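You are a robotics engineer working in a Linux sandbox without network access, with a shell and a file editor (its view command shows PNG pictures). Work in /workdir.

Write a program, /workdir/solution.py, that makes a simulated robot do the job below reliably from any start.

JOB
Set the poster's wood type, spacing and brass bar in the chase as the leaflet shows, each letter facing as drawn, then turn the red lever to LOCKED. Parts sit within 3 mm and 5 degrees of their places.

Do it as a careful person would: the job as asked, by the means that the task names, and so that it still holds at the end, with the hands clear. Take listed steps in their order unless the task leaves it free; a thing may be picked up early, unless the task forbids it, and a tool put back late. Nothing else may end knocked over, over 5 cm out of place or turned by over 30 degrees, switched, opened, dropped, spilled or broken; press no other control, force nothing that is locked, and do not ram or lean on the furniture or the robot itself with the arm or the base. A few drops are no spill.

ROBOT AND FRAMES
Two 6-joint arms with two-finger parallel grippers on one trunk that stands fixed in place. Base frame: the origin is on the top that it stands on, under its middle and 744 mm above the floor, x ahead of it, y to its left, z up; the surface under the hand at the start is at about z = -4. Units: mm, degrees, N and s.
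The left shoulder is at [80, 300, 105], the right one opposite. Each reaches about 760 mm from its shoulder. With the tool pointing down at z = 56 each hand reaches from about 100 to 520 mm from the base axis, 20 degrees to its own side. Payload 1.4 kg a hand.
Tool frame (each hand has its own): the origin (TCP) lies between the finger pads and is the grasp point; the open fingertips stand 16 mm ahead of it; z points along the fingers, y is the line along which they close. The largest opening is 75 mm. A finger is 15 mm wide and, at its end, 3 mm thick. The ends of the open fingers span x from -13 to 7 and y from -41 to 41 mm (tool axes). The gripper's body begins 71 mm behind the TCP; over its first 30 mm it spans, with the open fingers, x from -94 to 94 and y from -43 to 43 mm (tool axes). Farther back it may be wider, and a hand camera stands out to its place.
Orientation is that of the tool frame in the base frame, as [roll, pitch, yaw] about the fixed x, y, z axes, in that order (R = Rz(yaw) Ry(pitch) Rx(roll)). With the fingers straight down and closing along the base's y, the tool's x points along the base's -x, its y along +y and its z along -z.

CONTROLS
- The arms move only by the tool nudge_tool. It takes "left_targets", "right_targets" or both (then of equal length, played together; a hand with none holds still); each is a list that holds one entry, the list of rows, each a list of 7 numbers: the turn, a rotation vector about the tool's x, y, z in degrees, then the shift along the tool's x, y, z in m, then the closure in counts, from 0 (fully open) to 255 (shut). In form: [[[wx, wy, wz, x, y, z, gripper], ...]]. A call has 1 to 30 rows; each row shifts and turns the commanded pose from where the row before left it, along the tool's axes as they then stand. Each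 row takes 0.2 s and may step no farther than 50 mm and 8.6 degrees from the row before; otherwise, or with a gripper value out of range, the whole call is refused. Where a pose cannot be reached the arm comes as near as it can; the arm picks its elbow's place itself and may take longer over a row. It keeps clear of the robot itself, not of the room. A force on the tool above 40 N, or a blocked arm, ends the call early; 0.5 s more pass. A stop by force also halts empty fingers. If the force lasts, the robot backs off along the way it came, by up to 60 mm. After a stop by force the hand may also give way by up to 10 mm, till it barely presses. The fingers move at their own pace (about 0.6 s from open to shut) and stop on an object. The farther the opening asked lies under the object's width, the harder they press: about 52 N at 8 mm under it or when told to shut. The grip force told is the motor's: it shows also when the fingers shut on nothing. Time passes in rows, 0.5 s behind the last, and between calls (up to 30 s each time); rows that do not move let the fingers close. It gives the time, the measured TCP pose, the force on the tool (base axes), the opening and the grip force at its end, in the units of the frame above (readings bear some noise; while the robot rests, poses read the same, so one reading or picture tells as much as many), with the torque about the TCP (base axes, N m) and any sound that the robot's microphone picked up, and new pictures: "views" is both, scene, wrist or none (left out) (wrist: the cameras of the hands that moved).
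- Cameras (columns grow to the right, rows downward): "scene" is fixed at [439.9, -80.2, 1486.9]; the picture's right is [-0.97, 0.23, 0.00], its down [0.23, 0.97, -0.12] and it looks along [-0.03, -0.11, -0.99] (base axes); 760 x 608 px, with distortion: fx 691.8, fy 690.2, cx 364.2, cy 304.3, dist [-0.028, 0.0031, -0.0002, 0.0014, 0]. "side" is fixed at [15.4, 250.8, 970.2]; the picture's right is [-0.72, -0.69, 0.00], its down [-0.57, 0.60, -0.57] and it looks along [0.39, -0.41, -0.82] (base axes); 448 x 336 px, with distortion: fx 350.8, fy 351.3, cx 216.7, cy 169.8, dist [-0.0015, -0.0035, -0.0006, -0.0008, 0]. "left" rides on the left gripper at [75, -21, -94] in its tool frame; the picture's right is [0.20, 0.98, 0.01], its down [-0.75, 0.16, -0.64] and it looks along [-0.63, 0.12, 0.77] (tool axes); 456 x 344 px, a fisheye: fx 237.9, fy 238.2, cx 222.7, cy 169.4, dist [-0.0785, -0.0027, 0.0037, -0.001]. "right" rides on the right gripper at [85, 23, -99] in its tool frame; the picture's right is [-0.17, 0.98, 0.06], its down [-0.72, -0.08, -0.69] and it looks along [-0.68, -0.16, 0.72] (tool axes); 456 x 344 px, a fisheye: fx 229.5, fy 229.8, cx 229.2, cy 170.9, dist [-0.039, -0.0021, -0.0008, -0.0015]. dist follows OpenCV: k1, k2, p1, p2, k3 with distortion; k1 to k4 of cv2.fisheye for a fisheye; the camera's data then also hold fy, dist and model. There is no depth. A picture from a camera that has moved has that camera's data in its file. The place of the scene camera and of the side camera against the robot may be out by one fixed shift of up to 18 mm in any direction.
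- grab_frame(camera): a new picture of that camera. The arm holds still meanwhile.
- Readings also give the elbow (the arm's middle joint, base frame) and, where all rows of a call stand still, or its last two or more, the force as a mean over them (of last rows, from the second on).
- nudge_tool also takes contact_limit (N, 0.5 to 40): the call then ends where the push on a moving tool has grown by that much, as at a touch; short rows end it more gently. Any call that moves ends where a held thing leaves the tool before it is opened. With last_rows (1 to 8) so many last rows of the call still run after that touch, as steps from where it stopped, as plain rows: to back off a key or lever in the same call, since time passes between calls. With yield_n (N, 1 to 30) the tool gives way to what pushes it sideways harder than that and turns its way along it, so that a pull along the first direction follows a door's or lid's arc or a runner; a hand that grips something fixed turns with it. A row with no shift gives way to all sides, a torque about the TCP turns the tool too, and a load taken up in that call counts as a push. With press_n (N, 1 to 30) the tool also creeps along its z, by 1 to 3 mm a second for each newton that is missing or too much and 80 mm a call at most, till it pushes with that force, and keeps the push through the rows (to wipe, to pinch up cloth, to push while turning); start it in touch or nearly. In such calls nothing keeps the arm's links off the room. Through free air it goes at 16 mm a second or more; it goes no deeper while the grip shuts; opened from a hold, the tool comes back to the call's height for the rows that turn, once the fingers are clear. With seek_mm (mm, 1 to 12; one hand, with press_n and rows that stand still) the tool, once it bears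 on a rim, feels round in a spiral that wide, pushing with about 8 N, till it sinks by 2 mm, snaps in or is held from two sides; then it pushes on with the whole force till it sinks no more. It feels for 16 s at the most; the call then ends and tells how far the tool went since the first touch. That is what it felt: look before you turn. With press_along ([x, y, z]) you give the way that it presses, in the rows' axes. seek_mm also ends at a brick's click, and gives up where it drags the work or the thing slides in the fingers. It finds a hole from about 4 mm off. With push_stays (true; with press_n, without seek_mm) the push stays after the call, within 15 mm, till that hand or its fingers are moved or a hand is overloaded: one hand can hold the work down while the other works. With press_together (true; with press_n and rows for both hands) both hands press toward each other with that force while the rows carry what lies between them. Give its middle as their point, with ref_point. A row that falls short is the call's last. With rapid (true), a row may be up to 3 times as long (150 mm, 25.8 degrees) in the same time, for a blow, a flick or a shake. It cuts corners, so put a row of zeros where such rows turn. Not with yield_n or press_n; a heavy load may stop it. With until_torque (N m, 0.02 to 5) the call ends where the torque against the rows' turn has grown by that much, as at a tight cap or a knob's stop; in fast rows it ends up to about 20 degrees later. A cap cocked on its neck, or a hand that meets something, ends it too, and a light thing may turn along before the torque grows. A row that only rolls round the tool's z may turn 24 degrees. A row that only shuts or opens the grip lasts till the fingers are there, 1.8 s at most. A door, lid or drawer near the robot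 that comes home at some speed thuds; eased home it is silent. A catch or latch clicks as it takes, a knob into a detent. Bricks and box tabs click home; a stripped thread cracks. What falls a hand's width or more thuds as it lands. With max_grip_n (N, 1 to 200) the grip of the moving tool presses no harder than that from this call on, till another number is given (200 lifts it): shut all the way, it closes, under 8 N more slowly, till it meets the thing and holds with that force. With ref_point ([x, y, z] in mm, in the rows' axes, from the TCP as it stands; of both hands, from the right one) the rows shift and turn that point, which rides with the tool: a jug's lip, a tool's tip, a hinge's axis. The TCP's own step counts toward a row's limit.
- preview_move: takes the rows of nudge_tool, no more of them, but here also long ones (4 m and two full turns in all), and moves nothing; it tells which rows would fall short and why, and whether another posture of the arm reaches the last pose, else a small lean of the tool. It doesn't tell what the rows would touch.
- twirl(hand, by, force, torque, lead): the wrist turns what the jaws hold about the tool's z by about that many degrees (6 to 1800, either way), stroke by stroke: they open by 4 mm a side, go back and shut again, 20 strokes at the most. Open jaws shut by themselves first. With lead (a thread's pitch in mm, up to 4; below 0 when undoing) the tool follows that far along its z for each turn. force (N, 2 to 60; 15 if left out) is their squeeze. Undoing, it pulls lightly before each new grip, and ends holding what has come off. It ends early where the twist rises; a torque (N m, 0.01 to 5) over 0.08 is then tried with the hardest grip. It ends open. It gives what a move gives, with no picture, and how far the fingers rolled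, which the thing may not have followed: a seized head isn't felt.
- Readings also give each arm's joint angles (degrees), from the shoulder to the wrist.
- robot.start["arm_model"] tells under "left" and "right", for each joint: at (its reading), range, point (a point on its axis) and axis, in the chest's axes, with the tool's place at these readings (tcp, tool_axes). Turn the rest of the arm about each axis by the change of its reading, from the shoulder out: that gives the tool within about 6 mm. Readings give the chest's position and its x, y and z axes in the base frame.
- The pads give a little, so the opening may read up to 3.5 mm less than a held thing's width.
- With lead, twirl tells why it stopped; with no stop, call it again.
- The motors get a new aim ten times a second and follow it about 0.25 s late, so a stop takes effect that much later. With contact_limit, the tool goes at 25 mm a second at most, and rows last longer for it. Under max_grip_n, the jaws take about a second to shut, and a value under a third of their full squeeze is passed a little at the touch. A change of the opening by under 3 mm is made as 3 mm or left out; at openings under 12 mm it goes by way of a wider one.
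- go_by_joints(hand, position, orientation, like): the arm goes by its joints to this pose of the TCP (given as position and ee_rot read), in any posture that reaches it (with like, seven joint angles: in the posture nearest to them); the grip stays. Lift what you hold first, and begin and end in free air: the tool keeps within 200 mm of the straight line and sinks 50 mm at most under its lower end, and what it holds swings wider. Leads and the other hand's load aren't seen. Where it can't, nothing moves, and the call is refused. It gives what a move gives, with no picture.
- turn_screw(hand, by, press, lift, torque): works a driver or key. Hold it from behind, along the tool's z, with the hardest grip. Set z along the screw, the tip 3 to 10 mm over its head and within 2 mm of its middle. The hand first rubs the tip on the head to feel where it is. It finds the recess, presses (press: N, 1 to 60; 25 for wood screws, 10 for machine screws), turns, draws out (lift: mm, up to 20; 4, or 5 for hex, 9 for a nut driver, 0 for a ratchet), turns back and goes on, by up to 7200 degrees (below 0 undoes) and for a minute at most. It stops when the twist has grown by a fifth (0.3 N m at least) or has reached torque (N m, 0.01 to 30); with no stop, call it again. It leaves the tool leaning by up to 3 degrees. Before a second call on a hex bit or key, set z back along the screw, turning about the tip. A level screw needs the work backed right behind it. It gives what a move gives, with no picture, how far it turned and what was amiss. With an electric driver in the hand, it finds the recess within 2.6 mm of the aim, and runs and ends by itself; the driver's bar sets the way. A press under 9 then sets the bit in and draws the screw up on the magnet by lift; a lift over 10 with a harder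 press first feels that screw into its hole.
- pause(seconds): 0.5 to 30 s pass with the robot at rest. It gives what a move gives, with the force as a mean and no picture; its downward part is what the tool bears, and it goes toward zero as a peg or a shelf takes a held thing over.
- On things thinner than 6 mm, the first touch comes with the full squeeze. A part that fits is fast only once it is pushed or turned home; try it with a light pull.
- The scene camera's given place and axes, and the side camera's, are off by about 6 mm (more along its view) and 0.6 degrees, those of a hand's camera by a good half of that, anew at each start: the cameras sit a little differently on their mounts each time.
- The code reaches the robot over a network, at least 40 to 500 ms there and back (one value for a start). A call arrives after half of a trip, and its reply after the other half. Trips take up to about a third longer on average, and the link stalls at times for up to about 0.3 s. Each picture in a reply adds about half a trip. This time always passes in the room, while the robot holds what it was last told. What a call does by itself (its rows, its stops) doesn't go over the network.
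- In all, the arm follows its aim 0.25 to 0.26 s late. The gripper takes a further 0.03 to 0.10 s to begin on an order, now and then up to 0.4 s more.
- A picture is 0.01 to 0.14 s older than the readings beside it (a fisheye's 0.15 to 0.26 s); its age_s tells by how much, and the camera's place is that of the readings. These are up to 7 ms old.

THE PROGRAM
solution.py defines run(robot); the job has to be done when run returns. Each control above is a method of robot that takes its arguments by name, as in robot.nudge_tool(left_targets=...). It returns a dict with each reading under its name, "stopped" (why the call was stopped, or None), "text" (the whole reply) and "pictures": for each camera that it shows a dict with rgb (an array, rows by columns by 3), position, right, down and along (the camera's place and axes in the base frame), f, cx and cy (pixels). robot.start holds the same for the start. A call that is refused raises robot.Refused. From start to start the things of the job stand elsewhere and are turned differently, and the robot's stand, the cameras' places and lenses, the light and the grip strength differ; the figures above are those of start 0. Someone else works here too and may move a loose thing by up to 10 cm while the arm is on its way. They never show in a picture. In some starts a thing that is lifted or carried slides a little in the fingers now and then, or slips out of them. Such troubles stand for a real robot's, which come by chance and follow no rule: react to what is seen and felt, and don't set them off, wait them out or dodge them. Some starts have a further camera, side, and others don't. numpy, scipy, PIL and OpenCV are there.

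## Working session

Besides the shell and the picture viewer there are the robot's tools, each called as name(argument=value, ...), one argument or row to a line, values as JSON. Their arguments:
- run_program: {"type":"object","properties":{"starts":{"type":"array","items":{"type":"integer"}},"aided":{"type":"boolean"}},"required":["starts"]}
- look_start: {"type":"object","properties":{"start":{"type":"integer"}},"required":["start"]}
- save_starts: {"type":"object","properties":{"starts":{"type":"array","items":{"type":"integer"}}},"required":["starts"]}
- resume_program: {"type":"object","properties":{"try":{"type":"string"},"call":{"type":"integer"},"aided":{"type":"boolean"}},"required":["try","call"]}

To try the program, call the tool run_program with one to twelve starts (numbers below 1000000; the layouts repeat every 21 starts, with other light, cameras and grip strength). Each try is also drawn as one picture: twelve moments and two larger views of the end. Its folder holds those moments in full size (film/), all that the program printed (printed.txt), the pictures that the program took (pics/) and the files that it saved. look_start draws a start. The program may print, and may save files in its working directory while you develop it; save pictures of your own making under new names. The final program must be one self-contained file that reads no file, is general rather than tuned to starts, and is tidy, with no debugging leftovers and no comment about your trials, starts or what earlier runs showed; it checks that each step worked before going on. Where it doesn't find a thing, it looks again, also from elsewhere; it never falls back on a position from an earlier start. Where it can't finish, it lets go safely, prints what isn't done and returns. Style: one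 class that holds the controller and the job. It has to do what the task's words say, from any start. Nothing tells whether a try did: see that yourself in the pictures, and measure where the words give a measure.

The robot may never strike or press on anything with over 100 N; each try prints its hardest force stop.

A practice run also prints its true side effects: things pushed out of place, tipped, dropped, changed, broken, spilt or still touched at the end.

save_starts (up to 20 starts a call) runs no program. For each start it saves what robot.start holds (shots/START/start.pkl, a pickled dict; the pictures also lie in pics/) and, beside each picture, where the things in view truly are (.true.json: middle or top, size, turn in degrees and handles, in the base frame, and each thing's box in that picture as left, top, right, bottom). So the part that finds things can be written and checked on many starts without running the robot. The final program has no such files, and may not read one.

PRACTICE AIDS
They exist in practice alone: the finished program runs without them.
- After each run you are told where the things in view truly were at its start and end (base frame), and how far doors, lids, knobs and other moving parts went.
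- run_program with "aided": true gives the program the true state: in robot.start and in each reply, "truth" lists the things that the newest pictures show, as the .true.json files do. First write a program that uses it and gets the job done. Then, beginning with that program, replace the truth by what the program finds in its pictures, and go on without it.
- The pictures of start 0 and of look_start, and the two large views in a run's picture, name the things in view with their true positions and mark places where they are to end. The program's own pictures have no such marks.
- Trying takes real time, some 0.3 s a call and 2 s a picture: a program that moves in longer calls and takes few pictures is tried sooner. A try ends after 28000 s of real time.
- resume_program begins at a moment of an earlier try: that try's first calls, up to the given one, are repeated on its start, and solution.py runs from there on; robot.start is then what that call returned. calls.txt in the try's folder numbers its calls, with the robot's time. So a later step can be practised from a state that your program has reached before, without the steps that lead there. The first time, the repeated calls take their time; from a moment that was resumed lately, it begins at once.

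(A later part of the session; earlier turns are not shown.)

```bash
cd /workdir && cat src/p5_class.py
```

```text
class Typesetter:
    """Drives both arms and does the job. Poses are in the chase's frame: origin in the middle of its bed, x to
    its far wall, z up. A step that goes wrong raises RuntimeError and is tried again from what is then seen."""

    def __init__(self, robot):
        self.robot = robot
        self.reading = robot.start
        self.scale = 1.0
        self.scene = None
        self.table = np.zeros((0, 2), np.float32)
        self.cards = []
        self.loose = []
        self.shunned = []
        self.places = np.zeros((0, 2))
        self.lines = []
        self.slots = []
        self.lever = OPEN
        self.locked = False
        self.random = np.random.default_rng(0)
        self.arms = [self.new_arm(hand) for hand in ('left', 'right')]

    # ---------------------------------------------------------------- arms

    def new_arm(self, hand):
        picture = self.reading['pictures'][hand]
        camera = axes_frame([picture[k] for k in ('right', 'down', 'along')], picture['position'])
        arm = Record(hand=hand, chain=make_chain(self.reading, hand), opening=WIDEST, load=None, parked=False,
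                     errors=np.zeros(15), base=np.eye(4), fix=np.eye(4), sense=0.0, q=None, sightings=[], mounts=[])
        self.read(arm)
        self.forget_aim(arm)
        arm.given_mount = arm.mount = inv(arm.aim) @ camera
        return arm

    def read(self, arm):
        R = Rotation.from_euler('xyz', self.reading[arm.hand + '_ee_rot'], degrees=True).as_matrix()
        joints = np.radians(self.reading[arm.hand + '_joint angles'])[JOINTS]
        q = inverse(arm.chain, frame(R, self.reading[arm.hand + '_position']), joints)
        q = joints if q is None else q
        if arm.q is not None:
            arm.sense = np.clip(arm.sense + (q[0] - arm.q[0]) / PLAY, -1, 1)
        arm.q, arm.width = q, self.reading[arm.hand + '_gripper_width']

    @staticmethod
    def forget_aim(arm):
        arm.aim, arm.goal = forward(arm.chain, arm.q), arm.q
        arm.lead = arm.strain = np.zeros(6)

    @staticmethod
    def corrections(arm, errors, sense):
        """Where the arm truly stands, and what to add to its joint readings."""
        foot = shift(*arm.chain.point[0])
        return arm.base @ foot @ twist(errors[:6]) @ inv(foot), np.r_[sense * (errors[6] - PLAY), errors[7:12]]

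    def posture(self, arm, q):
        """The true pose of the tool and the joints' places at these readings."""
        stand, offsets = self.corrections(arm, arm.errors, arm.sense)
        tool, joints, _ = links(arm.chain, q + offsets)
        return arm.fix @ stand @ tool, apply(arm.fix @ stand, joints)

    def tool(self, arm):
        return self.posture(arm, arm.q)[0]

    def solve(self, arm, tool, seed=None, margin=4 * DEG):
        """The readings at which the tool truly has that pose, or None."""
        stand, offsets = self.corrections(arm, arm.errors, arm.sense)
        q = inverse(arm.chain, inv(arm.fix @ stand) @ tool, seed)
        if q is None:
            return None
        q, (low, high) = q - offsets, arm.chain.range.T
        return q if (q > low + margin).all() and (q < high - margin).all() else None

    @staticmethod
    def rows(arm, poses, opening):
        closure = int(np.clip(round(255 * (1 - opening / WIDEST)), 0, 255))
        steps = [between(a, b) for a, b in zip([arm.aim] + poses, poses)]
        return {arm.hand + '_targets': [[(step[3:] / DEG).tolist() + (step[:3] / 1000).tolist() + [closure]
                                         for step in steps]]}

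    def send(self, arm, poses, views='none'):
        for k in range(0, len(poses), 30):
            self.reading = self.robot.nudge_tool(**self.rows(arm, poses[k:k + 30], arm.opening), views=views)
            arm.aim = poses[k:k + 30][-1]
            self.read(arm)
            if self.reading['stopped'] or 'out of reach' in self.reading['text']:
                self.forget_aim(arm)
                if self.reading['stopped'] or norm((poses[-1] - arm.aim)[:3, 3]) > 14:
                    raise RuntimeError(self.reading['stopped'] or f'the {arm.hand} arm fell short')
                return

    def straining(self, arm, q, point, force, torque=(0, 0, 0)):
        """How far the soft joints must be strained for a point of the tool to push with that force."""
        tool, points, axes = links(arm.chain, q)
        R = arm.base[:3, :3].T
        return (np.cross(axes, apply(tool, point) - points) @ R @ force + axes @ R @ torque) / STIFFNESS

    def follow(self, arm, path, touching=False):
        """Sends the arm through joint positions, aiming ahead by what friction and the load take. In free air,
        part of the miss is put down to a drift of the robot's commanded pose."""
        poses = []
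        for q in path:
            arm.lead, arm.goal = np.clip(arm.lead + 10 * (q - arm.goal), -SLACK, SLACK), q
            if arm.load and arm.load.kind == 'bar':
                q = q + self.straining(arm, q, arm.load.seat[:3, 3], (0, 0, BAR_WEIGHT * self.scale ** 3))
            last, pose = (poses or [arm.aim])[-1], forward(arm.chain, in_range(arm.chain, q + arm.lead))
            step = between(last, pose)
            n = int(max(norm(step[:3]) / 45, norm(step[3:]) / (8.3 * DEG))) + 1
            poses += [last @ twist(step * k / n) for k in range(1, n)] + [pose]
        self.send(arm, poses)
        if not touching:
            miss = between(forward(arm.chain, in_range(arm.chain, arm.goal)), forward(arm.chain, arm.q))
            if norm(miss[:3]) > 30 or norm(miss[3:]) > 7 * DEG:
                raise RuntimeError(f'the {arm.hand} arm is held up')
            arm.aim, arm.goal = arm.aim @ twist(miss / max(3.5, 0.7 * norm(miss[:3]))), arm.q

    def grip(self, arm, opening):
        arm.opening = opening
        self.send(arm, [arm.aim] * 3)

    def relax(self, arm):
        """Takes the push off whatever the hand bears on."""
        arm.goal, arm.lead, arm.strain = arm.q, np.zeros(6), np.zeros(6)
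        self.follow(arm, [arm.q], touching=True)

    def line(self, arm, tool, pace=8, force=None, torque=(0, 0, 0)):
        """Moves the tool straight to a pose, by pace mm a row. With a force, it is to push that hard there."""
        path = [arm.goal - arm.strain]
        start = self.posture(arm, path[0])[0]
        way = between(start, tool)
        n = int(max(norm(way[:3]), 120 * norm(way[3:])) / pace) + 1
        for k in range(1, n + 1):
            path.append(self.solve(arm, start @ twist(way * k / n), path[-1], margin=-8 * DEG))
            if path[-1] is None:
                raise RuntimeError(f'a pose is out of the {arm.hand} arm\'s reach')
        strain = np.zeros(6) if force is None else self.straining(arm, path[-1], PAD, force, torque)
        strains, arm.strain = np.linspace(arm.strain, strain, len(path)), strain
        self.follow(arm, (path + strains)[1:], touching=force is not None)

    def settle(self, arm, tool, within=1.5):
        """Moves the tool to a pose in free air, and again if it has come to rest too far off."""
        for leniency in (1, 1.15, 1.3, 1.6, 1 + 4 / within):
            self.line(arm, tool)
            miss = between(tool @ shift(*PAD), self.tool(arm) @ shift(*PAD))
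            if max(norm(miss[:3] * (1, 1, 0.7)), norm(miss[3:]) / (0.7 * DEG)) < within * leniency:
                return
        raise RuntimeError(f'something is in the {arm.hand} hand\'s way')

    # ----------------------------------------------------------- clearance

    def box(self, part):
        return part.pose, HALF[part.kind] * self.scale

    def parts(self, but=None):
        return [part for part in self.loose + [slot.part for slot in self.slots] if part and part is not but]

    def walls(self):
        boxes = []
        for side, normal in enumerate(NORMALS):
            away, length = np.roll(INNER, side)
            middle = (normal * (away + WALL / 2) + (0, 0, WALL_TOP / 2 - 1)) * self.scale
            half = np.array([WALL / 2, length + WALL, WALL_TOP / 2 + 1]) * self.scale
            boxes.append((shift(*middle) @ turn(z=side * 90 * DEG), half))
        return boxes

    def lever_pose(self, angle):
        return shift(*PIVOT * self.scale) @ turn(z=angle)

    def lever_boxes(self):
        boxes = [(shift(21.2, 0, LEVER_TOP / 2), (14.3, LEVER_WIDTH / 2, LEVER_TOP / 2))]
        boxes += [(shift(-1.8, 3.2, CAM_TOP / 2) @ turn(z=k * 30 * DEG), (12.8, 3.4, CAM_TOP / 2)) for k in range(6)]
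        return [(self.lever_pose(self.lever) @ rescaled(pose, self.scale), np.multiply(half, self.scale))
                for pose, half in boxes]

    def stands(self):
        """The robot's own fixed pieces: the low ones and the tall ones."""
        feet = [apply(self.corrections(arm, arm.errors, 0)[0], arm.chain.point[0])[:2] for arm in self.arms]
        heading = turn(z=wrap(np.arctan2(*(feet[0] - feet[1])[::-1]) - np.pi / 2, np.pi))
        *feet, middle = [shift(*foot, -BED * self.scale) @ heading for foot in feet + [np.mean(feet, 0)]]
        middle = middle @ shift(-self.arms[0].chain.point[0, 0])
        low = [(foot @ shift(z=3), np.array([37, 101, 3])) for foot in feet]
        tall = [(middle @ turn(y=-MAST_LEAN) @ shift(z=450), np.array([24, 24, 450]))]
        for spoke in (turn(z=k * 45 * DEG) for k in range(4)):
            low.append((middle @ spoke @ shift(z=10), np.array([53, 22, 10])))
            tall += [(pose @ spoke @ shift(z=55), np.array([36, 15, 55])) for pose in feet + [middle]]
        return low, tall

    def low_things(self, but=None):
        return self.walls() + self.lever_boxes() + self.stands()[0] + [self.box(part) for part in self.parts(but)]

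    def tall_things(self):
        return self.stands()[1] + [(pose @ shift(70), half + (70, 0, 0)) for pose, half in self.cards]

    def room(self, arm, q, things, opening=WIDEST):
        """How far the arm with its load stays from tall things and from itself, and how low it comes."""
        tool, joints = self.posture(arm, q)
        camera, wrist = arm.mount[:3, 3], np.array(WRIST) + (0, 0, 30)
        hand = [(finger_points(opening)[:, 1::2].reshape(-1, 3), 0), (np.linspace(camera, wrist, 6), 8), ([camera], 18),
                (list(itertools.product((-78, -44, -10), (-29, 0, 29), (-86,))), 17), ([wrist + (0, 0, 20)], 35)]
        if arm.load:
            hand.append((dense(box_corners((arm.load.seat, HALF[arm.load.kind] * self.scale)), 5), 0))
        balls = [(apply(tool, points), radius) for points, radius in hand]
        in_hand = sum(len(points) for points, _ in balls)
        balls += [(np.linspace(joints[2], joints[3], 6), 40), (joints[4:], 40)]
        points = np.vstack([points for points, _ in balls])
        radii = np.concatenate([[radius] * len(points) for points, radius in balls])
        upper_arm, heights = np.linspace(joints[1], joints[2], 12), points[:, 2] - radii
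        gaps = [box_distance(points, box) - radii for box in things]
        gaps += [norm(points[:in_hand, None] - upper_arm, axis=-1).min(1) - radii[:in_hand] - 38, heights[radii > 0] - 12]
        return min(gap.min() for gap in gaps), heights.min()

    @staticmethod
    def from_foot(arm, points):
        return apply(inv(arm.base), points) - arm.chain.point[0]

    def reaches(self, arm, tool, opening, margin=4):
        """Whether the tool can come down to that pose from above. Near its own body the robot has the last word."""
        ahead, aside, _ = self.from_foot(arm, tool[:3, 3])
        if np.hypot(ahead, aside) > 650:
            return False
        stops, things = [None], self.tall_things()
        for pose in (shift(z=HOVER) @ tool, tool):
            stops.append(self.solve(arm, pose, stops[-1]))
            if stops[-1] is None or stops[-1][2] < STRETCHED or self.room(arm, stops[-1], things, opening)[0] < margin:
                return False
        if ahead > BODY_ZONE:
            return True
        self.make_way(arm)
        stops += [self.solve(arm, shift(-4, y, -4) @ tool, stops[-1], margin=0) for y in (-4, 4)]
        return all(q is not None for q in stops[1:]) and bool(self.route(arm, stops[1], opening, 20, stops[2:]))

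    def arc(self, arm, stops):
        """A path through joint positions on which the tool rides a little higher than at the stops."""
        path = []
        for a, b in zip(stops, stops[1:]):
            start, end = (forward(arm.chain, q)[:3, 3] for q in (a, b))
            n = int(max(norm(b - a) / (7 * DEG), norm(end - start) / 30)) + 1
            for t in np.arange(1, n) / n:
                q = a + (b - a) * t
                tool, points, axes = links(arm.chain, q)
                rise = np.cross(axes, tool[:3, 3] - points)[:, 2] * (0, 1, 1, 0, 0, 0)
                height = start[2] + (end[2] - start[2]) * t + min(12, 6 * n * min(t, 1 - t))
                path.append(q + rise * max(height - tool[2, 3], 0) / (rise @ rise))
            path.append(b)
        return path

    def clear_paths(self, arm, goal, opening, margin):
        """Paths to the goal that touch nothing: direct, or by way of folded postures."""
        things = self.tall_things()
        ends = np.min([self.room(arm, q, things, opening) for q in (arm.q, goal)], 0)
        need = np.minimum(ends - (1, 3), (margin, HOVER - 8))
        swing = np.array([1, 0, 0, 0, 0, 1])
        here, there = FOLDED + swing * arm.q, FOLDED + swing * goal
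        detours = ([here + (there - here) * t + self.random.uniform(-1, 1, 6) * (0.5, 0.3, 0.3, 0.15, 0.3, 1)
                    for t in np.sort(self.random.uniform(size=1 + k % 2))] for k in range(80))
        for vias in itertools.chain([[], [there], [here], [here, there]], detours):
            path = self.arc(arm, [arm.q, *(in_range(arm.chain, via, 0.1) for via in vias), goal])
            if all((self.room(arm, q, things, opening) >= need).all() for q in path[::-1]):
                yield path

    def route(self, arm, goal, opening, margin, beyond=()):
        """A clear path that the robot accepts too, along with what is to come beyond it; or None. The robot
        judges by the fingers as they stand, so near its body they are set first."""
        near = self.from_foot(arm, self.posture(arm, goal)[0][:3, 3])[0] < BODY_ZONE
        for path in itertools.islice(self.clear_paths(arm, goal, opening, margin), 8):
            if near and not arm.load and abs(arm.width - opening) > 5:
                self.grip(arm, opening)
            rows = path[::-(len(path) // 25 + 1)][::-1]
            poses = [forward(arm.chain, q) for q in rows + list(beyond)]
            short = re.search(r'fall short\D*(\d+)', self.robot.preview_move(**self.rows(arm, poses, opening))['text'])
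            if not short:
                return path
            if int(short.group(1)) >= len(rows):
                break
        return None

    def go(self, arm, goal, margin=20):
        path = self.route(arm, goal, max(arm.opening, arm.load.width if arm.load else 0), margin)
        if not path:
            raise RuntimeError(f'no clear way for the {arm.hand} arm')
        arm.strain = np.zeros(6)
        self.follow(arm, path)

    def make_way(self, arm):
        for other in self.arms:
            if other is not arm and not other.parked:
                self.rise(other)
                self.park(other)

    def travel(self, arm, tool, margin=20):
        """Takes the tool over the table to a pose, with the other arm out of the way."""
        self.make_way(arm)
        self.rise(arm)
        arm.fix, arm.parked = np.eye(4), False
        goal = self.solve(arm, tool, margin=DEG)
        if goal is None:
            raise RuntimeError(f'a pose is out of the {arm.hand} arm\'s reach')
        self.go(arm, goal, margin)

    def park(self, arm, swing=120):
        """Swings the folded arm outward, off the table."""
        goal = FOLDED - (swing * DEG, 0, 0, 0, 0, 0)
        if self.scene is None:
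            self.follow(arm, self.arc(arm, [arm.q, np.r_[arm.q[0], goal[1:]], goal]))
        else:
            self.go(arm, goal)
        arm.parked = True

    # ------------------------------------------------------------- looking

    def look(self, arm):
        """A picture from the hand's camera with the hand itself, the robot's stands and the cards masked."""
        self.send(arm, [arm.aim] * 2, views='wrist')
        camera = self.tool(arm) @ turn(*arm.errors[12:]) @ arm.mount
        view = make_view(self.reading['pictures'][arm.hand], camera, self.scale, 3)
        hand = np.zeros(view.gray.shape, np.uint8)
        for finger in finger_points(arm.width):
            uv = project(view.lens, apply(inv(arm.mount), finger))
            cv2.fillConvexPoly(hand, cv2.convexHull(uv[:64].round().astype(np.int32)), 1)
            cv2.fillConvexPoly(hand, cv2.convexHull(uv[56:].round().astype(np.int32)), 1)
        body = (self.tool(arm) @ shift(-40, 0, -110), np.array([58, 70, 48]))
        view.hidden |= grow(hand, 2 if arm.mounts else 12)
        low, tall = self.stands()
        view = screened(view, [body] + self.cards + tall)
        view.solids = self.walls() + low
        spots = on_plane(view, np.indices(hand.shape).T[..., ::-1].transpose(1, 0, 2), 0)
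        level(view, ~view.hidden & (norm(spots - camera[:3, 3], axis=-1) < 450))
        return view

    def sight_chase(self, arm, view, doubt=0.6):
        """Corrects the arm's pose by the chase's frame in the picture; tells whether that worked."""
        held = [(self.tool(arm) @ arm.load.seat, HALF[arm.load.kind] * self.scale + 3)] if arm.load else []
        clear = screened(view, [self.box(part) for part in self.parts()] + held)
        if len(arm.sightings) < 3:
            guess, doubt, reaches = find_chase(clear, 90, 15), 20, (20, 12, 8, 4, 3, 2)
        else:
            guess, reaches = rescaled(view.pose, 1 / self.scale), (9, 5, 3, 2, 2)
        fit = fit_edges(clear, guess, chase_edges, [doubt] * 3 + [doubt / 250] * 3, reaches)
        if fit.hits < 60 or fit.share < 0.6:
            return False
        spread = np.linalg.inv(fit.info + 1e-6 * np.eye(6)) + np.diag(np.square([0.4] * 3 + [0.12 * DEG] * 3))
        arm.sightings.append((arm.q, arm.sense, fit.pose, np.linalg.cholesky(np.linalg.inv(spread)).T))
        camera = rescaled(fit.pose, self.scale)
        arm.fix, view.pose = camera @ inv(view.pose) @ arm.fix, camera
        return True

    def calibrate(self, arm, scale_doubt):
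        """Fits the arm's stand, joint errors and camera, and the work's scale, to its sightings of the chase."""
        sigma = np.r_[20, 20, 15, np.array([0.7, 0.7, 3, 0.1, 1.5, 1.5, 2.5, 2.5, 2.5, 0.3, 0.3, 0.3]) * DEG, scale_doubt]

        def misses(x):
            errors, scale = x[:-1] * sigma[:-1], self.scale + x[-1] * sigma[-1]
            rows = [x]
            for q, sense, seen, weight in arm.sightings:
                stand, offsets = self.corrections(arm, errors, sense)
                camera = stand @ forward(arm.chain, q + offsets) @ turn(*errors[12:]) @ arm.mount
                miss = weight @ between(seen, rescaled(camera, 1 / scale))
                rows.append(miss / (1 + miss @ miss / 16) ** 0.25)
            return np.concatenate(rows)

        x = least_squares(misses, np.r_[arm.errors, 0] / sigma, method='lm', ftol=1e-5).x * sigma
        arm.errors, arm.fix = x[:-1], np.eye(4)
        self.scale += x[-1]

    def viewpoints(self, arm, count):
        """Safe poses, as unlike as can be, from which the hand's camera sees much of the chase."""
        things, lens, found = self.tall_things(), self.robot.start['pictures'][arm.hand], []
        outline = chase_edges(np.array([0, 0, 200]))[0] * self.scale
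        for _ in range(20000):
            q = self.random.uniform((-60, -15, 20, 40, 65, -100), (90, 75, 120, 84, 115, 100)) * DEG
            tool = self.posture(arm, q)[0]
            camera = tool @ arm.mount
            if tool[2, 2] > -0.8 or not 140 < camera[2, 3] < 250 or norm(camera[:2, 3]) > 260:
                continue
            uv = project(lens, apply(inv(camera), outline)) - (lens['cx'], lens['cy'])
            sight = np.mean((norm(uv, axis=1) < 200) & (uv[:, 1] > -150) & (uv[:, 1] < 25))
            if sight > 0.5 and (np.array(self.room(arm, q, things)) > (45, 70)).all():
                found.append((sight - norm(camera[:3, 3]) / 600, q))
        if not found:
            raise RuntimeError(f'the {arm.hand} hand cannot see the chase')
        pool = np.array([q for _, q in sorted(found, key=lambda f: -f[0])[:max(30, len(found) // 2)]])
        chosen = [pool[0]]
        while len(chosen) < count:
            apart = norm((pool[:, None] - chosen) * (2, 1, 1, 1, 1, 0.5), axis=-1).min(1)
            chosen.append(pool[apart.argmax()])
        return [self.posture(arm, q)[0] for q in chosen]

    def learn_arm(self, arm, scale_doubt):
        """Finds where the hand's camera sits against the fingers, and the arm against the chase."""
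        for tool in self.viewpoints(arm, 12):
            if len(arm.sightings) == 7:
                break
            try:
                self.travel(arm, tool, margin=40)
            except RuntimeError:
                continue
            view = self.look(arm)
            whole = Record(**{**vars(view), 'hidden': np.zeros_like(view.hidden)})
            fit = fit_edges(whole, arm.given_mount, finger_edges, [3] * 3 + [0.006] * 3, (14, 10, 7, 5, 3, 2, 2))
            if fit.share > 0.6:
                arm.mounts.append(between(arm.given_mount, fit.pose))
                arm.mount = arm.given_mount @ twist(np.median(arm.mounts, 0))
            if self.sight_chase(arm, view, 3):
                self.calibrate(arm, scale_doubt if len(arm.sightings) > 3 else 1e-5)
        if len(arm.sightings) < 3:
            raise RuntimeError(f'the {arm.hand} hand\'s camera does not find the chase')

    def overhead(self, pose):
        view = make_view(self.robot.grab_frame(camera='scene')['pictures']['scene'], pose, self.scale, 0.5)
        level(view, box_outline(view, (np.eye(4), np.array([200, 400, 1])))[0])
        return view

    def find_workplace(self):
        """Finds the chase and the cards from above, with the arms swung out of the picture."""
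        picture = self.robot.start['pictures']['scene']
        camera = axes_frame([picture[k] for k in ('right', 'down', 'along')], picture['position'])
        for swing in (120, 90, 140):
            for arm in self.arms:
                self.park(arm, swing)
            view = self.overhead(shift(-330) @ camera)
            fit = fit_edges(view, find_chase(view, 500, 45), chase_edges, (20, 20, 40, 0.005, 0.005, 0.05), (6, 4, 3, 2, 2))
            if fit.share > 0.65:
                break
        else:
            raise RuntimeError('the chase is not in sight')
        self.scene, self.scale = fit.pose, camera[2, 3] / fit.pose[2, 3]
        view.pose = rescaled(self.scene, self.scale)
        self.cards = find_cards(view)
        for arm in self.arms:
            arm.base = view.pose @ inv(camera)
        self.arms.sort(key=lambda arm: norm(self.posture(arm, arm.q)[1][0]))
        for arm, scale_doubt in zip(self.arms, (0.02, 0.002)):
            self.learn_arm(arm, scale_doubt)

    def take_in(self, view, near=None):
        """Brings the list of loose parts up to date with a picture, all of it or round one part."""
        spots = on_plane(view, np.indices(view.gray.shape).T[..., ::-1].transpose(1, 0, 2), 8)
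        region = (self.on_table(spots) > 15) & (norm(spots - view.pose[:3, 3], axis=-1) < 2 * view.pose[2, 3])
        if near:
            region &= box_distance(spots, self.box(near)) < 25
        inside = (np.abs(spots[..., :2]) < INNER * self.scale).all(-1)
        known = self.walls() + self.lever_boxes() + [self.box(slot.part) for slot in self.slots if slot.part]
        view, kept = screened(view, [(pose, half + 2) for pose, half in known + self.stands()[0]]), []
        for part in self.loose:
            shape = box_outline(view, self.box(part))[0]
            if part is near or not (shape & region).any() or self.shown(view, part) < 0.8:
                kept.append(part)
            elif part.sure or view.close:
                fit = self.refit(view, part)
                if plausible(fit) and norm(fit.pose[:2, 3] - part.pose[:2, 3]) < 7:
                    part.pose = self.grounded(fit.pose, part) if near else part.pose
                    kept.append(part)
        for area, floor, least in ((region & ~inside, -BED * self.scale, 0), (region & inside, 0, 0.75)):
            for fit in find_parts(screened(view, [(p.pose, self.box(p)[1] + 2) for p in kept]), area, floor):
                middle = at_height(fit.pose[:2, 3], floor + HALF[fit.kind][2] * self.scale)
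                pose = shift(*middle) @ turn(z=yaw_of(fit.pose))
                part = Record(kind=fit.kind, pose=pose, rivals=fit.rivals, sure=False, failed=[])
                shunned = any(p.kind == fit.kind and norm(p.pose[:3, 3] - middle) < 6 for p in self.shunned)
                if (fit.shown > least and (view.close or not shunned)
                        and clearance(middle, known + [self.box(p) for p in kept]) > 3
                        and self.on_table(box_corners(self.box(part))).min() > 0):
                    kept.append(part)
        self.loose = kept

    def forget(self, part):
        self.loose = [other for other in self.loose if other is not part]

    def shun(self, part):
        """Forgets a false find, so that the view from above does not bring it back."""
        self.forget(part)
        self.shunned.append(part)

    def shown(self, view, part):
        """The share of a part's top that the picture shows."""
        uv = pixels(view, dense(box_corners((part.pose, self.box(part)[1] * (0.8, 0.8, 1)))[4:], 6))
        return 1 - sample(view.hidden.astype(np.float32), uv[None], 1).mean()

    def refit(self, view, part):
        own = screened(view, self.walls() + [self.box(other) for other in self.parts(part)], self.box(part))
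        return fit_part(own, part.kind, part.pose, (6, 6, view.doubt, 0.01, 0.01, 0.1), (3, 2, 1.5, 1, 0.7, 0.7, 0.7))

    @staticmethod
    def grounded(pose, part):
        """A fitted pose, level and at the height that the part is known to have."""
        return shift(*pose[:2, 3], part.pose[2, 3]) @ turn(z=yaw_of(pose))

    def on_table(self, points):
        """How far points lie within the table's outline."""
        side = np.roll(self.table, -1, 0) - self.table
        inward = np.c_[-side[:, 1], side[:, 0]] / norm(side, axis=1)[:, None]
        return (points[..., :2] @ inward.T - (self.table * inward).sum(1)).min(-1)

    def survey(self, swing=120):
        """Looks over the whole table from above."""
        robot = []
        for arm in sorted(self.arms, key=lambda arm: arm.parked):
            self.park(arm, swing)
            tool, joints = self.posture(arm, arm.q)
            robot += [(shift(*point), np.full(3, 36)) for point in dense(np.vstack([joints[1:], tool[:3, 3]]), 5)[:-4]]
        view = self.overhead(rescaled(self.scene, self.scale))
        if not len(self.table):
            self.cards = find_cards(view)
        low, tall = self.stands()
        view = screened(view, self.cards + robot + tall)
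        view.solids = self.walls() + low
        bare = (norm(blur(view.image - 1, 1) @ TONES, axis=-1) < 0.2) & ~view.hidden
        patches = cv2.connectedComponents((~grow(~bare, 3)).astype(np.uint8))[1]
        by_chase = patches[box_outline(view, (np.eye(4), at_height(INNER * self.scale + 80, 1)))[0] & (patches > 0)]
        top = on_plane(view, np.argwhere(np.isin(patches, by_chase))[:, ::-1], 0)[:, :2]
        self.table = cv2.convexHull(np.vstack([self.table, top]).astype(np.float32))[:, 0]
        spots = self.table_spots(25)
        unseen = sample(grow(view.hidden, 22).astype(np.float32), pixels(view, at_height(spots, 0))[None], 1)[0]
        self.places = spots[unseen == 0]
        self.take_in(view)
```

```bash
cd /workdir && sed -n 1,340p src/p6_job.py
```

```text
    def stance(self, spot, yaws, opening, margin=8, past=0):
        """An arm and a tool pose with the fingertips at a spot, or so far past it that the camera has it in plain
        view. The arm at work and its present turn come first, unless it would have to stretch."""
        options = []
        for arm, yaw, tilt in itertools.product(self.arms, yaws, TILTS):
            tool = shift(*spot) @ turn(z=yaw) @ shift(past) @ upright(tilt)
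            swing = abs(wrap(yaw - yaw_of(self.tool(arm))))
            options.append((abs(tilt) / 10 + 2 * arm.parked + swing / 2 + self.stretch(arm, tool), arm, tool))
        for _, arm, tool in sorted(options, key=lambda option: option[0]):
            if self.reaches(arm, tool, opening, margin):
                arm.opening = opening
                return arm, tool
        raise RuntimeError('a place is out of reach')

    def stretch(self, arm, pose):
        return max(norm(self.from_foot(arm, pose[:3, 3])[:2]) - 410, 0) / 25

    def look_at(self, spot, yaws=()):
        """Takes a close picture of a spot, with the hand turned one of these ways if there is room for that."""
        for turns, past in itertools.product((yaws, range(0, 360, 45)), (45, 10)):
            try:
                arm, tool = self.stance(at_height(spot[:2], 15), np.radians(turns), WIDEST, 15, past)
            except RuntimeError:
                continue
            self.travel(arm, shift(z=HOVER) @ tool)
            return arm, self.look(arm)
        raise RuntimeError('a place cannot be looked at')

    def inspect(self, arm, view, part):
        """Finds what a loose part is and how it lies against the hand, and what lies round it. Away from the
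        chase, a small offset is taken for the arm's error."""
        sighted = norm(part.pose[:2, 3]) < 180 * self.scale and self.sight_chase(arm, view)
        others, family = self.low_things(part), next(family for family in FAMILIES if part.kind in family)
        own = screened(view, others, self.box(part))
        fits = [self.refit(view, part)] + identify(own, apply(part.pose, (0, 0, -self.box(part)[1][2])), 20, family)
        fits = [fit for fit in filter(None, fits)
                if fit.misfit < 0.35 and fit.hue_misfit < 1 and clearance(fit.pose[:3, 3], others) > 3]
        fit = max(fits, key=lambda fit: fit.gain, default=None)
        if fit is None:
            self.shun(part)
            self.take_in(view)
            raise RuntimeError(f'the {part.kind} is not where it was')
        error = (part.pose - fit.pose)[:3, 3]
        fix = shift(z=error[2]) if sighted or norm(error[:2]) > 15 else shift(*error)
        part.kind, part.pose, part.sure = fit.kind, self.grounded(fix @ fit.pose, part), True
        arm.fix, view.pose = fix @ arm.fix, fix @ view.pose
        self.take_in(view, part)

    def search(self, kind):
        """Looks for a missing part, step by step: from above, at parts it may be taken for, over the whole table."""
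        for swing in (120, 90, 140):
            yield self.survey(swing)
        kinds = [part.kind for part in self.parts()]
        spare = {kind for kind in kinds if kinds.count(kind) > sum(slot.kind == kind for slot in self.slots)}
        doubtful = [part for part in self.loose if (part.kind in spare or not part.sure)
                    and any({part.kind, kind} <= set(family) for family in FAMILIES)]
        for part in sorted(doubtful, key=lambda part: (part.kind not in spare, kind not in part.rivals)):
            with contextlib.suppress(RuntimeError):
                self.inspect(*self.look_at(part.pose[:3, 3]), part)
            yield
        for spot in sorted(self.table_spots(130), key=norm):
            with contextlib.suppress(RuntimeError):
                self.take_in(self.look_at(spot)[1])
            yield

    def find(self, kind):
        for _ in itertools.chain([None], self.search(kind)):
            parts = [part for part in self.loose if part.kind == kind]
            if parts:
                return sorted(parts, key=lambda part: (len(part.failed), norm(part.pose[:2, 3])))
        self.shunned = []
        raise RuntimeError(f'the {kind} is nowhere to be seen')

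    # ------------------------------------------------------------ planning

    def lay_out(self):
        """The forme's slots. A line is built up from one wall, so that its wider end piece comes last."""
        far = INNER[0]
        for kinds in FORME:
            side = 1 if SIZE[kinds[0]][0] > SIZE[kinds[-1]][0] else -1
            edge, line = INNER[1], []
            for kind in kinds[::-side]:
                half = HALF[kind]
                pose = rescaled(shift(far - half[1], side * (edge - half[0]), half[2]) @ turn(z=-90 * DEG), self.scale)
                line.append(Record(kind=kind, pose=pose, side=side, before=line[-1] if line else None,
                                   last=len(line) == len(kinds) - 1, part=None, home=False))
                edge -= 2 * half[0]
            far -= SIZE[kinds[0]][1]
            self.lines.append(line)
            self.slots += line

    def way_in(self, slot):
        """A part's poses on its way in: come down beside its place, moved up to its neighbour, and laid down.
        It is laid short of its slot, which leaves room for the far finger."""
        away = shift(y=-slot.side)[:3, 3]
        rest = shift(-4.2 if slot.kind == 'bar' else -SHORT * self.scale) @ slot.pose
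        if SIZE[slot.kind][0] < 20:
            rest = shift(*11 * away) @ rest
            return shift(z=4) @ rest, shift(z=4) @ rest, rest
        if slot.kind in STRIPS:
            touch = shift(z=11 * self.scale) @ rest @ turn(y=-slot.side * 7 * DEG)
            return shift(-2.5, 9 * away[1], 5) @ touch, touch, rest
        touch = shift(z=WALL_TOP * self.scale + 2 if slot.last else 3) @ rest
        gap = (slot.before.part.pose - slot.before.pose)[:3, 3] @ away if slot.before else 0
        return shift(*(max(gap, 0) + 5) * away) @ touch, touch, rest

    def grips(self, part, skews=(0,)):
        """Ways to hold a part, the plain ones first. The seat is the part's pose in the tool's frame."""
        half, found = self.box(part)[1], []
        tips = (10.5, 13.5) if part.kind in GLYPH else (5.5, 8.5)
        offsets = (0, 14, -14, 22, -22, 35, -35) if part.kind in STRIPS else (0, 3, -3, 6, -6, 10, -10)
        for side, skew, tilt, offset, tip in itertools.product(range(4), skews, TILTS, offsets, tips):
            width, length = 2 * half[1 - side % 2], half[side % 2]
            span = (width + 20 * abs(np.sin(skew * DEG))) / np.cos(skew * DEG)
            if span < WIDEST - 8 and abs(offset) + max(width / 2 * abs(np.tan(skew * DEG)), 5) < length:
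                tool = (turn(z=side * 90 * DEG) @ shift(offset, 0, tip * self.scale - half[2]) @ turn(z=skew * DEG)
                        @ upright(tilt))
                cost = abs(tilt / 10) ** 1.5 + 3 * abs(offset) / length + (tip - tips[0]) / 1.5 + abs(skew) / 3
                found.append(Record(seat=inv(tool), side=side, skew=skew, tilt=tilt, width=width, span=span, cost=cost))
        return sorted(found, key=lambda grip: grip.cost)

    @staticmethod
    def leeway(grip, pose, things):
        """How far each finger can stand off a part that lies among things; 0 if there is no room."""
        tool = pose @ inv(grip.seat)
        return next((gap for gap in (8, 5, 3) if all(finger_clearance(tool, grip.span + k * gap, things) > gap / 3
                                                     for k in (2, 1))), 0)

    def ways_to_take(self, part, skews):
        """The arms and grips that can take a part from where it lies, best first."""
        things = [box for box in self.low_things(part) if box_distance(part.pose[:3, 3], box) < 160]
        grips, beyond = [], set()
        for grip in self.grips(part, skews):
            gap = self.leeway(grip, part.pose, things)
            grip.cost += (8 - gap) ** 2 / 6 + 2 * part.failed.count(grip.side)
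            grip.opening = min(grip.span + 2 * gap, WIDEST)
            grips += [grip] * (gap > 0)
        for arm, grip in sorted(itertools.product(self.arms, grips), key=lambda way: way[1].cost + way[0].parked / 2):
            alike = (arm.hand, grip.side, grip.skew, grip.tilt, round(grip.seat[0, 3] / 14))
            if alike not in beyond and self.reaches(arm, part.pose @ inv(grip.seat), grip.opening):
                yield arm, grip
            else:
                beyond.add(alike)

    def admits(self, slot, arm, seat, gap=2):
        """Whether a part that is held so can be brought to its slot."""
        if abs(seat[1, 1]) < 0.9:
            return False
        tools = [pose @ inv(seat) for pose in self.way_in(slot)]
        things = self.walls() + self.lever_boxes()
        if slot.before:
            things.append((slot.before.pose, HALF[slot.before.kind] * self.scale + (0, 30, 0)))
        opening = SIZE[slot.kind][1] * self.scale + 6
        return (all(finger_clearance(tool, opening, things) > gap for tool in tools)
                and all(self.reaches(arm, shift(z=tools[2][2, 3] - tool[2, 3]) @ tool, opening) for tool in tools[::2]))

    @staticmethod
    def seats(kind, seat):
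        """The seat, and for a part that looks the same when turned round, that one too."""
        return [seat, seat @ turn(z=np.pi)][:1 + (kind in EITHER_WAY)]

    def table_spots(self, step):
        grid = np.stack(np.meshgrid(np.arange(-400, 400, step), np.arange(-700, 700, step)), -1).reshape(-1, 2)
        return grid[self.on_table(grid) > 50]

    def unhandiness(self, part, arms, spots):
        """How ill spots suit a part that these arms are to take: too near, far or far back, or cramped."""
        room = np.min([box_distance(spots, box) for box in self.low_things(part) + self.tall_things()], 0)
        far = np.max([np.abs(norm(self.from_foot(arm, spots)[:, :2], axis=1) - 320) for arm in arms], 0)
        ahead = self.from_foot(arms[0], spots)[:, 0]
        return np.maximum(far, 80) + norm(spots, axis=1) / 5 - 2 * np.minimum(room, 70) - 2 * np.minimum(ahead, 60)

    def free_places(self, part, arms):
        """Poses on the bare table for a part, the handiest for these arms first."""
        half, things = self.box(part)[1], self.low_things(part) + self.tall_things()
        things.append((np.eye(4), at_height(INNER * self.scale, 20)))
        spots = at_height(self.places, half[2] - BED * self.scale)
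        room = np.min([box_distance(spots, box) for box in things], 0)
        spots = spots[(room > half[1] + 18) & (self.from_foot(arms[0], spots)[:, 0] > BODY_ZONE + 10)]
        for spot in spots[np.argsort(self.unhandiness(part, arms, spots))[:25]]:
            for yaw in np.arange(12) * 30 * DEG:
                pose = shift(*spot) @ turn(z=yaw)
                outline = dense(box_corners((pose, half))[:4], 8)
                if clearance(outline, things) > 16 and self.on_table(outline).min() > 25:
                    yield pose

    def plan(self, part, slot=None):
        """An arm and a grip to take a part with, and where to lay it if that grip can't bring it to the slot."""
        takes, sets = {}, {}
        for arm, grip in self.ways_to_take(part, (0,)):
            if takes and grip.cost > min(best.cost for _, best in takes.values()) + 4.5:
                break
            takes.setdefault((arm.hand, grip.side), (arm, grip))
            if slot and any(self.admits(slot, arm, seat) for seat in self.seats(part.kind, grip.seat)):
                return arm, grip, None
        takes = list(takes.values())
        for grip, arm in itertools.product(self.grips(part) if slot and takes else [], self.arms):
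            if sets and grip.cost > min(best.cost for _, best in sets.values()) + 2:
                break
            if (arm.hand, grip.side) not in sets and self.admits(slot, arm, grip.seat):
                sets[arm.hand, grip.side] = arm, grip
        pairs = itertools.product(takes, sets.values()) if slot else zip(takes, takes)
        for (arm, grip), (setter, hold) in sorted(pairs, key=lambda pair: pair[0][1].cost + pair[1][1].cost)[:12]:
            for pose in self.free_places(part, (arm, setter)):
                visits = [(arm, inv(grip.seat))] + [(setter, turn(z=a) @ inv(hold.seat)) for a in (-0.15, 0.15)]
                if all(self.reaches(visitor, pose @ tool, WIDEST, 12) for visitor, tool in visits):
                    return arm, grip, pose
        return None

    def plan_drag(self, part):
        """An arm, a grip that need not be square, and the step by which it slides a part to a handier place."""
        half, things = self.box(part)[1], self.low_things(part)
        steps = at_height(list(itertools.product(range(-60, 61, 15), repeat=2)), 0)
        steps = steps[norm(steps, axis=1) > 20]
        outline = dense(box_corners((part.pose, half * (1, 1, 0.5)))[:4], 8)
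        for arm, grip in itertools.islice(self.ways_to_take(part, (0, 12, -12, 24, -24, 36, -36)), 4):
            for step in steps[np.argsort(self.unhandiness(part, [arm], part.pose[:3, 3] + steps))]:
                way, tool = np.linspace(0, step, 6)[1:], part.pose @ inv(grip.seat)
                if (clearance(outline + way[:, None], things) > min(clearance(outline, things) - 1, 8)
                        and all(finger_clearance(shift(*to) @ tool, grip.span + 10, things) > 2 for to in way)
                        and self.on_table(outline + step).min() > 10
                        and self.reaches(arm, shift(*step) @ tool, grip.opening)):
                    return arm, grip, step
        return None

    def plan_shove(self, part):
        """An arm, the pose of its shut fingers beside a part, and the step by which they shove it to a handier place."""
        (pose, half), things, options = self.box(part), self.low_things(part) + self.cards, []
        outline = dense(box_corners((pose, half * (1, 1, 0.5)))[:4], 8)
        draws = self.random.uniform((-0.5, 45, -np.pi, -0.65, -0.65), (0.5, 85, np.pi, 0.65, 0.65), (3000, 5))
        for side, (askew, length, yaw, *slant) in enumerate(draws):
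            track = pose @ turn(z=side * 90 * DEG + askew)
            tool = turn(*slant) @ turn(z=yaw) @ upright(0)
            x, y, z = apply(tool, finger_points(0)).reshape(-1, 3).T
            low, lead = z < z.min() + 7, x[z < z.min() + 2 * half[2] - 4].max()
            face = min(np.roll(half[:2], side) / (np.cos(askew), abs(np.sin(askew))))
            tool = track @ shift(-face - lead - 10, -y[low].mean(), 4 - half[2] - z.min()) @ tool
            options.append((30 * (norm(slant) + abs(askew)) + 3 * (lead - x[low].max()), tool, length * track[:3, 0]))
        ends = pose[:3, 3] + 0.85 * np.array([step for _, _, step in options])
        options = [(cost + ill, arm, tool, step) for arm in self.arms
                   for ill, (cost, tool, step) in zip(self.unhandiness(part, [arm], ends), options)]
        for _, arm, tool, step in sorted(options, key=lambda option: option[0])[:3000]:
            way = np.linspace(0, step, 9)[1:]
            if (clearance(outline + way[:, None], things) > min(clearance(outline, things) - 1, 6)
                    and finger_clearance(tool, 0, things + [(pose, half)]) > 4 and self.on_table(outline + step).min() > 20
                    and all(finger_clearance(shift(*to) @ tool, 0, things) > 3 for to in way)
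                    and all(self.reaches(arm, stop, 0, 10) for stop in (tool, shift(*step) @ tool))):
                return arm, inv(pose) @ tool, step
        return None

    # ------------------------------------------------------------ handling

    def rise(self, arm, height=HOVER):
        """Lifts the hand until the fingers and their load are at a height: straight up, where it can."""
        for _ in range(3):
            lowest = self.room(arm, arm.q, [])[1]
            if lowest < height - 7:
                tool = shift(z=height - lowest) @ self.tool(arm)
                out = arm.base[:3, :2] @ self.from_foot(arm, tool[:3, 3])[:2]
                ends = (shift(*aside * out / norm(out)) @ tool for aside in (0, -10, 10, -25, 25))
                self.line(arm, next((end for end in ends if self.solve(arm, shift(z=8) @ end, arm.q, 0) is not None), tool))

    def approach(self, arm, part, hold, opening):
        """Brings the hand over a part and makes sure that it lies as planned; hold is the tool's pose against it."""
        kind, planned, arm.opening = part.kind, part.pose, opening
        self.travel(arm, shift(z=HOVER) @ planned @ hold)
        self.inspect(arm, self.look(arm), part)
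        part.pose = min(self.seats(part.kind, part.pose), key=lambda pose: norm(between(planned, pose)[3:]))
        moved = between(planned, part.pose)
        if part.kind != kind or norm(moved[:3]) > 10 or norm(moved[3:]) > 12 * DEG:
            raise RuntimeError(f'the {kind} does not lie as it seemed to')
        return part.pose @ hold

    def shove(self, part, arm, hold, step):
        part.failed.append(None)
        tool = self.approach(arm, part, hold, 0)
        if finger_clearance(tool, 0, self.low_things()) < 2:
            raise RuntimeError(f'there is no room beside the {part.kind}')
        self.settle(arm, shift(z=24) @ tool, within=2)
        self.settle(arm, tool, within=2)
        self.forget(part)
        self.line(arm, shift(*step) @ tool, pace=5, force=(0, 0, 0))
        self.line(arm, shift(*0.85 * step) @ tool)
        self.rise(arm, HOVER + 8)
        self.take_in(self.look(arm))

    def drag(self, part, arm, grip, step):
        place = shift(*step) @ part.pose
        self.pick(arm, part, grip)
        self.line(arm, shift(z=1.5) @ place @ inv(part.seat), pace=5, force=(0, 0, 0))
        self.let_go(arm, place, 6)

    def pick(self, arm, part, grip):
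        part.failed.append(grip.side)
        kind, tool = part.kind, self.approach(arm, part, inv(grip.seat), grip.opening)
        gap = self.leeway(grip, part.pose, self.low_things(part))
        if not gap:
            raise RuntimeError(f'there is no room beside the {kind}')
        arm.opening = min(grip.opening, grip.span + 2 * gap)
        self.settle(arm, shift(z=18) @ tool, within=gap / 3)
        self.settle(arm, tool)
        self.grip(arm, 0)
        if kind == 'wide' and not grip.skew and abs(arm.width + 0.7 - 2 * self.box(part)[1][grip.side % 2]) < 1.5:
            part.pose = part.pose @ turn(z=90 * DEG)
            raise RuntimeError('the wide block lies the other way round')
        if not grip.width - 3.5 < arm.width < grip.span + 2:
            raise RuntimeError(f'the fingers did not close on the {kind}')
        moved = between(inv(grip.seat), inv(part.pose) @ self.tool(arm)) * (1, 0, 1, 0, 1, 0)
        part.seat, part.width, part.failed = inv(twist(moved)) @ grip.seat, grip.width, []
        arm.load = part
        self.forget(part)

    def plain_ground(self, arm, tool):
        """A pose near this one from which the hand's camera sees the load against bare ground."""
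        outline = dense(box_corners((tool @ arm.load.seat, self.box(arm.load)[1] + 5)), 3)
        way = outline - (tool @ arm.mount)[:3, 3]
        ground = np.vstack([outline + way * (z - outline[:, 2:]) / np.minimum(way[:, 2:], -1) for z in (0, 15)])
        steps = at_height(list(itertools.product(range(-135, 46, 15), range(-90, 91, 15))), 0)
        things = self.low_things() + self.cards
        clutter = (np.min([box_distance(ground + steps[:, None], box) for box in things], 0) < 4).mean(1)
        for step in steps[np.argsort(norm(steps, axis=1) + 900 * clutter)]:
            if self.reaches(arm, shift(*step[:2], -HOVER) @ tool, arm.load.width, 12):
                return shift(*step) @ tool
        return tool

    def sight_load(self, arm, view):
        """Finds whether the part has clearly slid in the fingers, and how far. The bar mirrors the fingers too much
        for that, and is left to touch."""
        part, tool = arm.load, self.tool(arm)
        if part.kind == 'bar':
            return
        sigma = np.r_[np.abs(part.seat[:3, :3].T) @ (5, 0.5, 0.5), np.abs(part.seat[:3, :3].T) @ (0.003, 0.06, 0.003)]
        fit = fit_part(view, part.kind, tool @ part.seat, sigma, (3, 3, 2, 1.5, 1, 0.7, 0.7, 0.7))
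        sigma = np.repeat((0.3, 0.005), 3) * (3 if part.kind in SPACERS else 1)
        unmoved = fit_part(view, part.kind, tool @ part.seat, sigma, (1, 0.7, 0.7))
        if fit and unmoved and fit.misfit < min(0.2, 0.65 * unmoved.misfit):
            slid = between(inv(part.seat), inv(fit.pose) @ tool) * (1, 0, 1, 0, 1, 0)
            if norm(slid[:3]) > 3.5 or norm(slid[3:]) > 6 * DEG:
                part.seat = inv(twist(slid)) @ part.seat
```

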